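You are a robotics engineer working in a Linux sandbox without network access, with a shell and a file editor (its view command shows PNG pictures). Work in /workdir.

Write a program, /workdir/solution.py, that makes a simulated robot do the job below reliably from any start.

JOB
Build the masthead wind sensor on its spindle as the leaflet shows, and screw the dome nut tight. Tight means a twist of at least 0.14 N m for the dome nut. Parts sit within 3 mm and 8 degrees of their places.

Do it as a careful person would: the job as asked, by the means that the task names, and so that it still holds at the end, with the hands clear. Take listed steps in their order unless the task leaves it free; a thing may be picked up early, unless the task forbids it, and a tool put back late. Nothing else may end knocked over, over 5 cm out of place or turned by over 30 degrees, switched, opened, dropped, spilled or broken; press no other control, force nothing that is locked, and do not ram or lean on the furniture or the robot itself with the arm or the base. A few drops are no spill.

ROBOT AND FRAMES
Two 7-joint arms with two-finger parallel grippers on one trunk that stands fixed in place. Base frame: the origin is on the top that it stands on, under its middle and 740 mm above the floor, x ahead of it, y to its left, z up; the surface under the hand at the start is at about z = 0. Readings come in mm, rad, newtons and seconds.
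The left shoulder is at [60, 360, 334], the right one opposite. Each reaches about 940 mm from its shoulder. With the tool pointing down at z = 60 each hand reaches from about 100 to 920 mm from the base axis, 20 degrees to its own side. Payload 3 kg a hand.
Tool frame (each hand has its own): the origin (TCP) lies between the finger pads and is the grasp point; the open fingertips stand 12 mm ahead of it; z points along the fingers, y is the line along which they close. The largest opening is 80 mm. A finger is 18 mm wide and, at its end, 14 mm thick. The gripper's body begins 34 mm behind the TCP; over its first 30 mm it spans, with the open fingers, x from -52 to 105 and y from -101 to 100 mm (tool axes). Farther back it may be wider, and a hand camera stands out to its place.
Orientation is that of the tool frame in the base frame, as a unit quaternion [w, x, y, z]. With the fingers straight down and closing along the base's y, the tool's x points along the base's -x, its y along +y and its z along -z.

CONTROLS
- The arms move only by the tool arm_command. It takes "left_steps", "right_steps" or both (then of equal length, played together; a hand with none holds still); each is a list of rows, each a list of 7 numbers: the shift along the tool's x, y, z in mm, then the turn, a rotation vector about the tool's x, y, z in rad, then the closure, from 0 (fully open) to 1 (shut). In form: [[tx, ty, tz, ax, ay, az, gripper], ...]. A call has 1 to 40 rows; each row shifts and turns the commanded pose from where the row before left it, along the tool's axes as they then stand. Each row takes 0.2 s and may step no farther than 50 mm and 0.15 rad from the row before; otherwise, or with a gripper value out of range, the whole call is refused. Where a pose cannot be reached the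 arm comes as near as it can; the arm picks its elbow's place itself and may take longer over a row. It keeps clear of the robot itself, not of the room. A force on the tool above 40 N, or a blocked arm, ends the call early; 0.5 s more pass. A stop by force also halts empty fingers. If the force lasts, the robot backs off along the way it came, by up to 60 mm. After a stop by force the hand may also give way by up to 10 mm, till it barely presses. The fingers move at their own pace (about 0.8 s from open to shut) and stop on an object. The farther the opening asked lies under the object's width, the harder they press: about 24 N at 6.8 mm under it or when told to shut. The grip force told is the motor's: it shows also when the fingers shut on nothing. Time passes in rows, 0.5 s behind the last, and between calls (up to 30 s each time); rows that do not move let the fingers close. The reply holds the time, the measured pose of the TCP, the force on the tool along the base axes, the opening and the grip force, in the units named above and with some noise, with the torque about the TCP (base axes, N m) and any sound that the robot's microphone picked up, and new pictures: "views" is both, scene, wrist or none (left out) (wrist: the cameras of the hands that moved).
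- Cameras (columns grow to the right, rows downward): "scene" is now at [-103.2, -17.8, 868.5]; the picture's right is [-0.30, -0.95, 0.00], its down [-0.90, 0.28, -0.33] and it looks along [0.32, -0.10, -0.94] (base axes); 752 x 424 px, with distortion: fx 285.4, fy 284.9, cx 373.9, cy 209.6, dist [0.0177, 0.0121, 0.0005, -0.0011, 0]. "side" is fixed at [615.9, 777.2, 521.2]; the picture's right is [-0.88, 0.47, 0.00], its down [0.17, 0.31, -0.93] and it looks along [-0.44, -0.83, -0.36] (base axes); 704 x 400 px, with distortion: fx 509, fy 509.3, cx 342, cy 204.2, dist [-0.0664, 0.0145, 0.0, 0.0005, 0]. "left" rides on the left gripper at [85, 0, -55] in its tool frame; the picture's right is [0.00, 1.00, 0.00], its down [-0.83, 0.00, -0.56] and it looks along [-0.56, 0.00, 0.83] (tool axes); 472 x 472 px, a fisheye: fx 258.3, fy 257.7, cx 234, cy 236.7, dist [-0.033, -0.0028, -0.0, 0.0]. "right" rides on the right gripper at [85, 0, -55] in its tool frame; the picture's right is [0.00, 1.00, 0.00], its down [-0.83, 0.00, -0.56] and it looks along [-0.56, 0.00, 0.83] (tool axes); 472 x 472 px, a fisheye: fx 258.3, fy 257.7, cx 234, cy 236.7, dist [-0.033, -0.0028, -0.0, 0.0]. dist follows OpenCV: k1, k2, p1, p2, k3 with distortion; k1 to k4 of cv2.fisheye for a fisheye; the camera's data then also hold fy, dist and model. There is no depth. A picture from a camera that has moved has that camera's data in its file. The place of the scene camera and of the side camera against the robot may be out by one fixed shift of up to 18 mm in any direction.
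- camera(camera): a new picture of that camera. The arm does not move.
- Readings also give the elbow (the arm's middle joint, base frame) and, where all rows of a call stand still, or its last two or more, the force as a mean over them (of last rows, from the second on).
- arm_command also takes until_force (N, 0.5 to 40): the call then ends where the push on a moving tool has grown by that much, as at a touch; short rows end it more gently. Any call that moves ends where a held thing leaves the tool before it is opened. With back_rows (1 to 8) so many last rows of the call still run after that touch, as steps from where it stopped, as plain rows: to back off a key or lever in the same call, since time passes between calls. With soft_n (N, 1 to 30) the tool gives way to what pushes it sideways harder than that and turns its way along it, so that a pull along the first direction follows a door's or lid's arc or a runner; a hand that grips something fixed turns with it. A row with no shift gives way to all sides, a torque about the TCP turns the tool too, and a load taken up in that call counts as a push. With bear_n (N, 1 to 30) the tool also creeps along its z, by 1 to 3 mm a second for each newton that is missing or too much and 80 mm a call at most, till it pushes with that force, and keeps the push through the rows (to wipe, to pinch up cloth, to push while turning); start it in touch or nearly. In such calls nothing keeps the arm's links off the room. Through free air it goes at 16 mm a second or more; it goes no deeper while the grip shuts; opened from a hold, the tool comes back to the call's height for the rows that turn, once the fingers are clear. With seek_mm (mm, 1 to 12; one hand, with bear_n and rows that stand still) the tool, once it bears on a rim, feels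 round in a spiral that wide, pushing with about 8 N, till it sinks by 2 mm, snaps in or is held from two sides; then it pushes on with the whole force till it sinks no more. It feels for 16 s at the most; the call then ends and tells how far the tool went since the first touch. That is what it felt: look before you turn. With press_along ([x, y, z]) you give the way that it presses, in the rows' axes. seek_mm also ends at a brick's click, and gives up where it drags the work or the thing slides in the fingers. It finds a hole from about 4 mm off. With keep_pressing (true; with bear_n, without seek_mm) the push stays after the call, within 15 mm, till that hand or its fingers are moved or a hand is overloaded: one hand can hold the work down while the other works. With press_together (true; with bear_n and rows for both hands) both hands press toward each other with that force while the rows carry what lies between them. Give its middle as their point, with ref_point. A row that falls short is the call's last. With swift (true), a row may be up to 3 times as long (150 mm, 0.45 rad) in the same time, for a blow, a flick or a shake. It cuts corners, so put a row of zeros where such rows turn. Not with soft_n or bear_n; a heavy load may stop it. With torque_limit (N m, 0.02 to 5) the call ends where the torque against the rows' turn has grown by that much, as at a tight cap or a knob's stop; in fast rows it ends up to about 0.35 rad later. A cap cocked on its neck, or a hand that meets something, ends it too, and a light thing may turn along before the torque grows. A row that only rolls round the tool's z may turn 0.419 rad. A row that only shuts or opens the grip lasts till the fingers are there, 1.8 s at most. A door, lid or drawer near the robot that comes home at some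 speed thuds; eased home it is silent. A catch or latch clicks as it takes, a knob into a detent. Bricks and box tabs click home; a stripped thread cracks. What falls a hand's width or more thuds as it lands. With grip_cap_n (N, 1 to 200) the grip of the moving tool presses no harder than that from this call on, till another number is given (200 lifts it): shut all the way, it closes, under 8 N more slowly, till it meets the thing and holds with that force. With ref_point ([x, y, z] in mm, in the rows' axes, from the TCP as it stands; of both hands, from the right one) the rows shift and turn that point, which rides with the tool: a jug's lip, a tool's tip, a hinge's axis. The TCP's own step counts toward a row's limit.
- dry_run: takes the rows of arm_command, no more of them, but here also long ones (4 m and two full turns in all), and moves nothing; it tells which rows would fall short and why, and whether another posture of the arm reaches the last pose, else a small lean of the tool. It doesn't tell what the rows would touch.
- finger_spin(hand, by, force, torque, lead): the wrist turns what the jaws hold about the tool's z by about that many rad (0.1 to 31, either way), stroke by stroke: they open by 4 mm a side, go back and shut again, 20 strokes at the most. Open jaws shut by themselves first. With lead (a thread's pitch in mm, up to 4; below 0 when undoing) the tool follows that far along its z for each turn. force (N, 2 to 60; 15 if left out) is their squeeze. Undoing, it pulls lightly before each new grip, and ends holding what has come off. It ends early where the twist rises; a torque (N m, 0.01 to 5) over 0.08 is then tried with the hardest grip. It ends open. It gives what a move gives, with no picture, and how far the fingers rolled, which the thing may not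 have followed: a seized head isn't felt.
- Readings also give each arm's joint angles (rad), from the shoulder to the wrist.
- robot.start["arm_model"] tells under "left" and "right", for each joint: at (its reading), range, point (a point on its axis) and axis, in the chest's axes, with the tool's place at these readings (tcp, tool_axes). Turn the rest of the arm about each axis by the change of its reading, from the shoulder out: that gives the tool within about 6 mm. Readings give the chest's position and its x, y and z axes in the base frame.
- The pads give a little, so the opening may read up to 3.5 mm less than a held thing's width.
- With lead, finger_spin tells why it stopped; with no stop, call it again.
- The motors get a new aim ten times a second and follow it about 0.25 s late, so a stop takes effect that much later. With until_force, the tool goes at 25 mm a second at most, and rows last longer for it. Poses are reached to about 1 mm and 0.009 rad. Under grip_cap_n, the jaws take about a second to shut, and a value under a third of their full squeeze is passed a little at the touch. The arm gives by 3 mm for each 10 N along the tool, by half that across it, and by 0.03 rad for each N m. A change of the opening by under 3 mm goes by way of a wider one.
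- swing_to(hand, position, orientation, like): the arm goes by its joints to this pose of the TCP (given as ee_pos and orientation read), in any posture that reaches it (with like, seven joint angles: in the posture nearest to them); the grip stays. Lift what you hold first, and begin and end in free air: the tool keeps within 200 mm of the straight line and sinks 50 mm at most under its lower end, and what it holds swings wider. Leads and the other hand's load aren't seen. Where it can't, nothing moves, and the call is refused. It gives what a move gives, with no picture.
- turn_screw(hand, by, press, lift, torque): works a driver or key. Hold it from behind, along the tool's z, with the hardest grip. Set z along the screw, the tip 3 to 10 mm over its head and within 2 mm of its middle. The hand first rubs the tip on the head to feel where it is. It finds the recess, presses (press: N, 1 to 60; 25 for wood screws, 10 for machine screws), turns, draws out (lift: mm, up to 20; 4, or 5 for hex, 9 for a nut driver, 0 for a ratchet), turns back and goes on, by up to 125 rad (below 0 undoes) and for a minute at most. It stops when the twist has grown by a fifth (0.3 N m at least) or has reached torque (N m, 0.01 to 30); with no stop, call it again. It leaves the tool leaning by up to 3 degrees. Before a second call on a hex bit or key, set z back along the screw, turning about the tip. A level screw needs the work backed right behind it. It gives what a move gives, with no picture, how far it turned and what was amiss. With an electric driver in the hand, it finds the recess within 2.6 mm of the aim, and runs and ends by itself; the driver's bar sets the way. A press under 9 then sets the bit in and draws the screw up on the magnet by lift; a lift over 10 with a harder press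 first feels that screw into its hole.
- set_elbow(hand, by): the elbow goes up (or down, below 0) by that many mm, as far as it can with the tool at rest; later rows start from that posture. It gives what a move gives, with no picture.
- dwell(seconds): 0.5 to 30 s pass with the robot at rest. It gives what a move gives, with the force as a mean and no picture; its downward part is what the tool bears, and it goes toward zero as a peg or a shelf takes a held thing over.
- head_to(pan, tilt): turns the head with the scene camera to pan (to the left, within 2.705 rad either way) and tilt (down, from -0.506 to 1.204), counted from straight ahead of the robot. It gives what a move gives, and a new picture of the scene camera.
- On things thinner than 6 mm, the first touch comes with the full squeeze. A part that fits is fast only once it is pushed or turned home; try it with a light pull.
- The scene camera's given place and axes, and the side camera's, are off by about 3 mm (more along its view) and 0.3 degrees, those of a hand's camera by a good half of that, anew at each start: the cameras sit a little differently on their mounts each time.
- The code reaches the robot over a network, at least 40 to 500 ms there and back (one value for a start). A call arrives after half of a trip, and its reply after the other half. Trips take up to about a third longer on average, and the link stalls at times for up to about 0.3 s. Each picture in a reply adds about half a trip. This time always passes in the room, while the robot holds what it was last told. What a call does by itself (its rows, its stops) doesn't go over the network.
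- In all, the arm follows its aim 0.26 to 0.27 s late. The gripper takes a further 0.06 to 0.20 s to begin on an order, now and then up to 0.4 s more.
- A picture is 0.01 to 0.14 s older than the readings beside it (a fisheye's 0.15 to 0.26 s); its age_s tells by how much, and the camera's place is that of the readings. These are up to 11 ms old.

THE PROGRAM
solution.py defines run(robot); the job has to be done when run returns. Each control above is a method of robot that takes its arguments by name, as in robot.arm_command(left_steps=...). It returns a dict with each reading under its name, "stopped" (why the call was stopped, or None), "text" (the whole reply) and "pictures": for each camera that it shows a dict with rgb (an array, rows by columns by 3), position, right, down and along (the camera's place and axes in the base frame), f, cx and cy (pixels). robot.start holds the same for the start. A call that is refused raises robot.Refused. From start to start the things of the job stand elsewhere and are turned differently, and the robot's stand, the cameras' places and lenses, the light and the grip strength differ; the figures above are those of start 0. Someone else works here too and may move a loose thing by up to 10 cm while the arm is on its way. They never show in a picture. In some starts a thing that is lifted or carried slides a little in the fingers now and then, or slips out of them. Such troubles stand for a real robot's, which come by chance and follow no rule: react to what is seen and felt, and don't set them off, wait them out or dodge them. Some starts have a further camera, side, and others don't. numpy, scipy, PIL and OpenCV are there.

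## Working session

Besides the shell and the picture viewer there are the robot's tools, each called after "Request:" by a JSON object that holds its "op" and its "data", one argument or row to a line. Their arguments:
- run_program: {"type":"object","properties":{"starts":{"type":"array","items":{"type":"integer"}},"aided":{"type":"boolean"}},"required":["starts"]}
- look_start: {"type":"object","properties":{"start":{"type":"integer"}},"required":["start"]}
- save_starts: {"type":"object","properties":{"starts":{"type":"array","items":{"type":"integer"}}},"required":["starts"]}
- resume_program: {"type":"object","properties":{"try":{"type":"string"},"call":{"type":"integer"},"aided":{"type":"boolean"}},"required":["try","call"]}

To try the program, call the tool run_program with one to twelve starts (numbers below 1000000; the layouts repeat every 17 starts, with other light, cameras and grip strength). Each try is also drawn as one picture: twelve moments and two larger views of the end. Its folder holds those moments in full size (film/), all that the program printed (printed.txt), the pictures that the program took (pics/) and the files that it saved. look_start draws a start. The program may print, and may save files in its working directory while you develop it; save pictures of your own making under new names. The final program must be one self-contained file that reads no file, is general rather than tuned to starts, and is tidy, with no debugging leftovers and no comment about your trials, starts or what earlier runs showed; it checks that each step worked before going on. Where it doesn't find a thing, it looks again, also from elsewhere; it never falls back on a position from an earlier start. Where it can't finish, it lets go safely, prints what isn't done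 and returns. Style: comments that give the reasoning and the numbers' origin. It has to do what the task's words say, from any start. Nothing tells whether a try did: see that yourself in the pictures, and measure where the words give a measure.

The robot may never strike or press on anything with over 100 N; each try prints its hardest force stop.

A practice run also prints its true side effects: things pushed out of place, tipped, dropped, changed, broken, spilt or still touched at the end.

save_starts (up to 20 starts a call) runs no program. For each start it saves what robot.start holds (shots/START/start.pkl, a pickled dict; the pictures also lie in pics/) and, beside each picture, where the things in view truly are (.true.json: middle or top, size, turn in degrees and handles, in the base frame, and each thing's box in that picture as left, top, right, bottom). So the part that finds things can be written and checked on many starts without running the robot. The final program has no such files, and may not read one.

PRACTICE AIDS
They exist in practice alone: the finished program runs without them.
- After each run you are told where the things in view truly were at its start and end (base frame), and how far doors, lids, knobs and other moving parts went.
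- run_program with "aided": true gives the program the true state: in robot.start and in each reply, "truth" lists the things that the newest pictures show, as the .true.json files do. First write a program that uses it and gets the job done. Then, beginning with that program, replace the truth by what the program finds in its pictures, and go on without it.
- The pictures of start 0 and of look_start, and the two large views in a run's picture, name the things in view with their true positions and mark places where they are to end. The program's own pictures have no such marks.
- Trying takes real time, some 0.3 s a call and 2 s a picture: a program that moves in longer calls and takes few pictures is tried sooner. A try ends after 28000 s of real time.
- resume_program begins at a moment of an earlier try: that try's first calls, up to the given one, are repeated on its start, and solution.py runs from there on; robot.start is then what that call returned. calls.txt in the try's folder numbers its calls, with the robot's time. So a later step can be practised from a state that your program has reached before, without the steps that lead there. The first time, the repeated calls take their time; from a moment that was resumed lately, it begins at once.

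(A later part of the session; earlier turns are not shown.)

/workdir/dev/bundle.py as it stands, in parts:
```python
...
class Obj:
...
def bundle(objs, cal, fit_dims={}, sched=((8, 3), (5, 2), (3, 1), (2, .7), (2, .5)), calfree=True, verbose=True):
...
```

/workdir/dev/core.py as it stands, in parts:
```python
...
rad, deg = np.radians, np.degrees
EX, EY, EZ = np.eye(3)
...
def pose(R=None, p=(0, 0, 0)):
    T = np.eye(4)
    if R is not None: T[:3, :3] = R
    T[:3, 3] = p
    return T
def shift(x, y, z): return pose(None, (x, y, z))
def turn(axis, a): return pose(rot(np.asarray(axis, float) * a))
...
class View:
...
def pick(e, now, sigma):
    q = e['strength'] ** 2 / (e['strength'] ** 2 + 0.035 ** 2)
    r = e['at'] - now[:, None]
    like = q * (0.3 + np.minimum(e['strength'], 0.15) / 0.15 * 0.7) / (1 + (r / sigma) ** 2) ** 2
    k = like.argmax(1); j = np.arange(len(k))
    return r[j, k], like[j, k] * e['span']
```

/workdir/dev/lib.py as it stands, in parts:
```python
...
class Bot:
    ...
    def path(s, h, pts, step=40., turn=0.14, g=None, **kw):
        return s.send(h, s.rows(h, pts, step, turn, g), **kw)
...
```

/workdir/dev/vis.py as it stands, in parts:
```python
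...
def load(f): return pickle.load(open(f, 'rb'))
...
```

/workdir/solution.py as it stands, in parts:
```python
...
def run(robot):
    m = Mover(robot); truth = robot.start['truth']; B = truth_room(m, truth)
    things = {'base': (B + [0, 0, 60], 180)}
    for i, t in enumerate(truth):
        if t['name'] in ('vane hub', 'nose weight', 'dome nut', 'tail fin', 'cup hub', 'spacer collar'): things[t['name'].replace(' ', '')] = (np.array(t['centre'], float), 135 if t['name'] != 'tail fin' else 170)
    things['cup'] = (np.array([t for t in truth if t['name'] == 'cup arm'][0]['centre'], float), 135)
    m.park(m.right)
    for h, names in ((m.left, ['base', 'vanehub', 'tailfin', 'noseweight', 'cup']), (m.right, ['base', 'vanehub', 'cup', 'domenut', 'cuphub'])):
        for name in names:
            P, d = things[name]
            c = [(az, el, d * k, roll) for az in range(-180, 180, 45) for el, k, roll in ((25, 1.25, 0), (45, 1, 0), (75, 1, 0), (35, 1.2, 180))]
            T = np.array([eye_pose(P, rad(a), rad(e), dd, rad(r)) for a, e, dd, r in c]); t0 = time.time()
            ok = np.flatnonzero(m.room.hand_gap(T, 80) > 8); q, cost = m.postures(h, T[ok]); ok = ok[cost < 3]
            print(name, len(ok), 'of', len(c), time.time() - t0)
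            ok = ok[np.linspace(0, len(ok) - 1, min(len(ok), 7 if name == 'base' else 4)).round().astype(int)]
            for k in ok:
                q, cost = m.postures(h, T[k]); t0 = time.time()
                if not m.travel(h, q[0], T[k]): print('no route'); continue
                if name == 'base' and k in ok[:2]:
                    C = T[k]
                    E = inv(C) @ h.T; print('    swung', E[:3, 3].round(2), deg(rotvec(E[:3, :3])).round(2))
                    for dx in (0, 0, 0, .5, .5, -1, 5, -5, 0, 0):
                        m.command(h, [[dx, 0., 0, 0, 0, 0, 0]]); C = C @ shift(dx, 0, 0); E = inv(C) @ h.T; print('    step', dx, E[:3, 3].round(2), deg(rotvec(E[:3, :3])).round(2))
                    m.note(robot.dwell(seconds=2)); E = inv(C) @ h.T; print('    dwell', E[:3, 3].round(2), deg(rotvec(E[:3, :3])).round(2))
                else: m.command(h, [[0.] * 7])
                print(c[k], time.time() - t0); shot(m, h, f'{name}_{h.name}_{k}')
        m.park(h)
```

View /workdir/v/a.png

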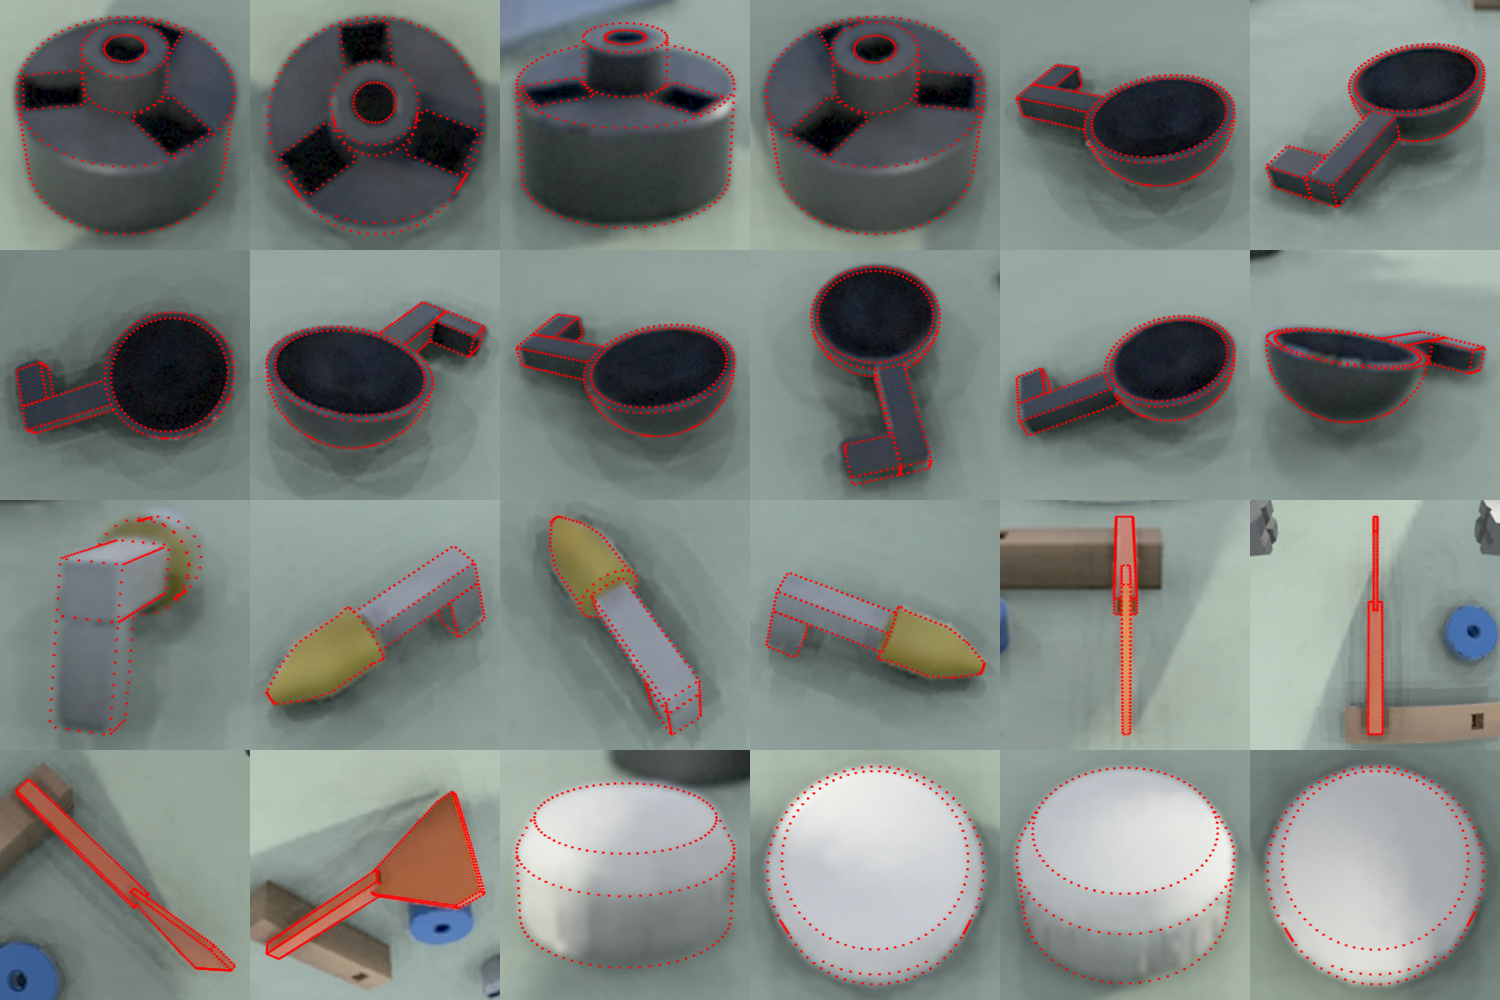

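```bash
cd /workdir
cat > /tmp/f.py <<'EOF'
import sys, glob; sys.path.insert(0,'dev')
from bundle import *
np.set_printoptions(suppress=True)
D='runs/006_start3/'
def V(n): 
    out=[]
    for f in sorted(glob.glob(D+n+'_*.pkl')):
        p=vis.load(f); v=View(p,p['hand']); v.f_=f.split('/')[-1]; out.append(v)
    return out
Y=lambda a:turn(EZ,rad(a))
up=(1,1,1,0,0,1); rnd=(1,1,1,0,0,0)
dims.D['nut'][1].update(h=13,H=18)
dims.D['fin'][1].update(z1=-19,z2=37,t=7,z0=-3,x1=112)
dims.D['cup'][1].update(cx=43,w=3.5,pl=13,r=19.3,dep=18)
dims.D['nose'][1].update(t=7.3,cz=3.5,x0=26.3,r0=7.3,r=7.2)
C=shift(208,122,7)@Y(59)@turn(EY,rad(-14))@turn(EX,rad(88))@shift(-28.7,5.5,-4)
objs=[Obj('vhub',shift(312,202,0)@Y(174),V('vanehub_left'),up),Obj('vhub',shift(313,202,0)@Y(174),V('vanehub_right'),up),
Obj('chub',shift(272,-36,0)@Y(-82),V('cuphub'),up),
Obj('cup',C,V('cup_left')),Obj('cup',C,V('cup_right')),
Obj('nose',shift(393,231,7)@Y(167)@turn(EY,rad(16))@shift(-24,0,1.2),V('noseweight')),
Obj('fin',shift(318,372,34)@turn(EY,rad(2))@shift(-57.5,0,-10),V('tailfin')),
Obj('nut',shift(351,-52,0),V('domenut'),rnd),
Obj('base',shift(320,80,0),V('base_left'),(1,1,1,1,1,1)),Obj('base',shift(320,80,0),V('base_right'),(1,1,1,1,1,1))]
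cal={'left':np.zeros(6),'right':np.zeros(6)}
bundle(objs,cal,verbose=False)
fd={k:list(dims.D[k][1]) for k in dims.D if k!='collar'}
for k in ('vhub','chub'): fd[k].remove('r')
rows,x=bundle(objs,cal,fd,sched=[(4,1.5),(3,1),(3,1),(2,.7),(2,.7),(2,.5),(2,.5),(2,.5)])
for e,J,o,v in rows:
    s=np.zeros(2)
    for it in range(10):
        r,w=pick(e,J@x+e['n']@s,.7); s=s+np.linalg.solve(e['n'].T@(e['n']*w[:,None])+np.eye(2)*.1,e['n'].T@(w*r))
    d=np.linalg.norm(o.T[:3,3]-v.T[:3,3]); print(v.f_[:-4].replace('left','l').replace('right','r'),(s*d/258).round(2),end='; ')
EOF
time python3 /tmp/f.py
```

```text
left [ 0.1 -0.1 -0.6] [-0.13  0.14 -0.05]
right [-1.35 -0.63 -2.3 ] [-0.01  0.21 -0.09]
vhub [311.87 202.07   0.35] [174.6   0.    0. ]
vhub [312.65 202.84   0.89] [174.   0.   0.]
chub [272.37 -35.02   1.53] [-82.2   0.    0. ]
cup [188.86  99.28   4.62] [ 59.2 -13.8  88.3]
cup [189.45 100.03   5.24] [ 58.9 -13.5  87.3]
nose [414.71 225.74  15.  ] [166.9  16.7   0.1]
fin [259.58 372.07  26.8 ] [0.3 2.4 0.1]
nut [351.47 -51.07   1.54] [0. 0. 0.]
base [319.61  80.29   0.35] [ 0.3  0.  -0. ]
base [320.36  80.92   1.21] [0.1 0.1 0. ]
vhub {'r': 21.5, 'h': 19.49, 'rb': 7.71, 'H': 28.37, 'bore': 4.16, 's0': 7.77, 's1': 19.36, 'sw': 4.87}
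chub {'r': 21.5, 'h': 18.06, 'rb': 7.91, 'H': 27.81, 'bore': 3.77, 's0': 8.17, 's1': 18.7, 'sw': 4.55}
cup {'px': 4.37, 'w': 3.4, 't': 7.96, 'pl': 12.36, 'cx': 42.65, 'cy': 4.13, 'cz': 4.25, 'r': 18.84, 'dep': 17.11, 'ri': 17.09}
nose {'px': 4.36, 'w': 4.01, 't': 7.27, 'pl': 14.72, 'cz': 3.51, 'x0': 25.68, 'r0': 7.34, 'x1': 28.8, 'r': 6.77, 'x2': 39.74, 'r3': 4.66, 'x3': 46.29, 'r4': 1.57, 'x4': 51.88}
fin {'px': 4.56, 'w': 4.13, 't': 6.9, 'xb': 76.09, 'x0': 70.63, 'z0': -2.87, 'x1': 112.02, 'z1': -18.68, 'x2': 120.62, 'z2': 36.72, 'x3': 109.19, 'z3': 8.56, 'th': 1.15}
nut {'r': 18.38, 'h': 11.89, 'r1': 15.14, 'H': 17.41}
base {'a': 42.11, 'b': 50.04, 't': 4.26, 'r': 19.28, 'c0': -0.39, 'z0': 37.2, 'z1': 59.5, 'c': -0.03, 'rs': 3.91, 'z2': 145.41, 'rt': 3.21, 'z3': 147.15}
vanehub_l_0 [-0.05 -0.09]; vanehub_l_18 [ 0.01 -0.06]; vanehub_l_30 [-0.01 -0.03]; vanehub_l_9 [ 0.06 -0.  ]; vanehub_r_0 [ 0.25 -0.03]; vanehub_r_18 [ 0.32 -0.07]; vanehub_r_30 [-0.04 -0.12]; vanehub_r_9 [-0.07  0.16]; cuphub_r_1 [-0.01 -0.01]; cuphub_r_10 [-0.    0.06]; cuphub_r_20 [-0.38 -0.01]; cuphub_r_29 [-0.03  0.04]; cup_l_1 [-0.1  -0.08]; cup_l_24 [-0.15 -0.16]; cup_l_30 [0.11 0.2 ]; cup_l_9 [0.03 0.14]; cup_r_1 [0.13 0.22]; cup_r_21 [0.02 0.19]; cup_r_29 [ 0.03 -0.11]; cup_r_8 [-0.24 -0.15]; noseweight_l_0 [-0.07  0.01]; noseweight_l_21 [ 0.01 -0.07]; noseweight_l_30 [-0.05 -0.03]; noseweight_l_9 [-0.03  0.02]; tailfin_l_0 [-0.22 -0.21]; tailfin_l_18 [0.03 0.  ]; tailfin_l_30 [0.32 0.13]; tailfin_l_7 [-0.06 -0.01]; domenut_r_0 [-0.16  0.16]; domenut_r_10 [ 0.   -0.06]; domenut_r_21 [-0.04  0.03]; domenut_r_30 [ 0.07 -0.04]; base_l_0 [-0.16  0.01]; base_l_16 [-0.23  0.03]; base_l_22 [ 0.14 -0.01]; base_l_26 [-0.06  0.25]; base_l_30 [ 0.15 -0.  ]; base_l_5 [ 0.08 -0.06]; base_l_9 [0.01 0.08]; base_r_0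 [-0.15 -0.11]; base_r_10 [ 0.05 -0.04]; base_r_17 [-0.1  -0.03]; base_r_21 [-0.16  0.1 ]; base_r_26 [0.   0.21]; base_r_30 [0.23 0.23]; base_r_5 [-0.09  0.03]; 
real	0m12.234s
user	0m16.430s
sys	0m0.564s
```

```bash
cd /workdir
cat > /tmp/g.py <<'EOF'
import sys, glob; sys.path.insert(0,'dev')
from bundle import *
import core
np.set_printoptions(suppress=True)
D='runs/006_start3/'
G=float(sys.argv[1])
def V(n): 
    out=[]
    for f in sorted(glob.glob(D+n+'_*.pkl')):
        p=vis.load(f); v=View(p,p['hand'])
        r,g,b=np.moveaxis((v.rgb.astype(np.float32)/255+.01)**G*(1/(G*.4**(G-1)))*.8,2,0)
        v.feat=np.dstack([(r + g + b) / 3, 1.5 * (g - (r + b) / 2), 1.0 * (r - b)]); out.append(v)
    return out
Y=lambda a:turn(EZ,rad(a))
up=(1,1,1,0,0,1); rnd=(1,1,1,0,0,0)
dims.D['nut'][1].update(h=13,H=18)
dims.D['fin'][1].update(z1=-19,z2=37,t=7,z0=-3,x1=112)
dims.D['cup'][1].update(cx=43,w=3.5,pl=13,r=19.3,dep=18)
dims.D['nose'][1].update(t=7.3,cz=3.5,x0=26.3,r0=7.3,r=7.2)
dims.D['base'][1].update(c=1.5,z1=61,c0=1,z0=36)
C=shift(208,122,7)@Y(59)@turn(EY,rad(-14))@turn(EX,rad(88))@shift(-28.7,5.5,-4)
objs=[Obj('vhub',shift(312,202,0)@Y(174),V('vanehub_left'),up),Obj('vhub',shift(313,202,1)@Y(174),V('vanehub_right'),up),
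Obj('chub',shift(272,-36,1)@Y(-82),V('cuphub'),(1,1,0,0,0,1)),
Obj('cup',C,V('cup_left')),Obj('cup',C,V('cup_right')),
Obj('nose',shift(393,231,7)@Y(167)@turn(EY,rad(16))@shift(-24,0,1.2),V('noseweight')),
Obj('fin',shift(318,372,34)@turn(EY,rad(2))@shift(-57.5,0,-10),V('tailfin')),
Obj('nut',shift(351,-52,1),V('domenut'),(1,1,0,0,0,0)),
Obj('base',shift(320,80,0),V('base_left'),(1,1,1,0,0,0)),Obj('base',shift(320,80,0),V('base_right'),(1,1,1,0,0,0))]
cal={'left':np.zeros(6),'right':np.zeros(6)}
bundle(objs,cal,verbose=False)
fd={k:list(dims.D[k][1]) for k in dims.D if k!='collar'}
fd['vhub'].remove('r'); [fd['base'].remove(k) for k in ('a','b','c','c0')]
rows,x=bundle(objs,cal,fd,sched=[(4,1.5),(3,1),(3,1),(2,.7),(2,.7),(2,.5),(2,.5),(2,.5)])
print('like',sum(pick(e,J@x,.5)[1].sum() for e,J,o,v in rows))
EOF
for g in 1 1.6; do python3 /tmp/g.py $g | grep -v "^[a-z]* \[.*\] \[ *[-0-9. ]*\]$" ; done; python3 /tmp/g.py 1 | head -12
```

```text
vhub {'r': 21.5, 'h': 19.57, 'rb': 7.66, 'H': 28.5, 'bore': 4.27, 's0': 7.71, 's1': 19.52, 'sw': 5.0}
chub {'r': 21.35, 'h': 18.89, 'rb': 7.67, 'H': 28.23, 'bore': 3.92, 's0': 7.96, 's1': 21.06, 'sw': 4.84}
cup {'px': 4.36, 'w': 3.53, 't': 7.47, 'pl': 12.88, 'cx': 42.6, 'cy': 4.74, 'cz': 4.15, 'r': 17.79, 'dep': 19.64, 'ri': 17.76}
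nose {'px': 4.32, 'w': 3.96, 't': 7.25, 'pl': 14.79, 'cz': 3.27, 'x0': 25.7, 'r0': 7.4, 'x1': 28.41, 'r': 7.17, 'x2': 40.19, 'r3': 4.5, 'x3': 46.85, 'r4': 1.71, 'x4': 52.14}
fin {'px': 4.45, 'w': 4.0, 't': 6.98, 'xb': 76.33, 'x0': 70.53, 'z0': -2.75, 'x1': 112.2, 'z1': -18.57, 'x2': 120.96, 'z2': 36.78, 'x3': 108.42, 'z3': 9.03, 'th': 1.22}
nut {'r': 18.26, 'h': 12.43, 'r1': 15.08, 'H': 17.91}
base {'a': 42.0, 'b': 50.0, 't': 0.04, 'r': 19.19, 'c0': 1.0, 'z0': 31.81, 'z1': 56.85, 'c': 1.5, 'rs': 3.92, 'z2': 141.69, 'rt': 3.19, 'z3': 142.99}
like 9670.79976680245
vhub {'r': 21.5, 'h': 19.83, 'rb': 7.62, 'H': 28.81, 'bore': 4.42, 's0': 7.69, 's1': 19.72, 'sw': 5.14}
chub {'r': 21.61, 'h': 18.97, 'rb': 7.54, 'H': 28.3, 'bore': 4.08, 's0': 7.85, 's1': 21.42, 'sw': 5.52}
cup {'px': 4.46, 'w': 3.69, 't': 7.28, 'pl': 13.29, 'cx': 42.57, 'cy': 3.97, 'cz': 3.95, 'r': 19.17, 'dep': 17.72, 'ri': 19.19}
nose {'px': 4.32, 'w': 3.9, 't': 7.21, 'pl': 14.86, 'cz': 3.39, 'x0': 26.05, 'r0': 7.56, 'x1': 28.35, 'r': 7.42, 'x2': 40.15, 'r3': 4.46, 'x3': 46.91, 'r4': 1.75, 'x4': 52.5}
fin {'px': 4.56, 'w': 3.88, 't': 7.09, 'xb': 76.35, 'x0': 70.49, 'z0': -2.65, 'x1': 112.4, 'z1': -18.53, 'x2': 120.85, 'z2': 37.1, 'x3': 108.47, 'z3': 9.17, 'th': 1.37}
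nut {'r': 18.22, 'h': 12.51, 'r1': 15.1, 'H': 17.92}
base {'a': 42.0, 'b': 50.0, 't': 0.05, 'r': 19.15, 'c0': 1.0, 'z0': 31.99, 'z1': 56.86, 'c': 1.5, 'rs': 3.94, 'z2': 141.96, 'rt': 3.17, 'z3': 143.29}
like 9011.467693983683
left [ 0.27 -0.04 -0.86] [-0.14  0.08  0.07]
right [-1.19 -0.49 -2.23] [ 0.05  0.16 -0.07]
vhub [311.88 202.1    0.35] [174.3   0.    0. ]
vhub [312.62 202.78   0.85] [174.1   0.    0. ]
chub [272.34 -35.08   1.  ] [-82.3   0.    0. ]
cup [189.04  98.97   4.71] [ 58.8 -13.5  87.6]
cup [189.97  99.85   5.47] [ 58.7 -14.   87.3]
nose [414.75 225.66  15.16] [166.6  16.7  -0.1]
fin [259.45 372.33  26.59] [0.2 2.3 0.2]
nut [351.45 -51.08   1.  ] [0. 0. 0.]
base [319.67  80.32   4.74] [0. 0. 0.]
base [320.41  80.92   5.31] [0. 0. 0.]
```

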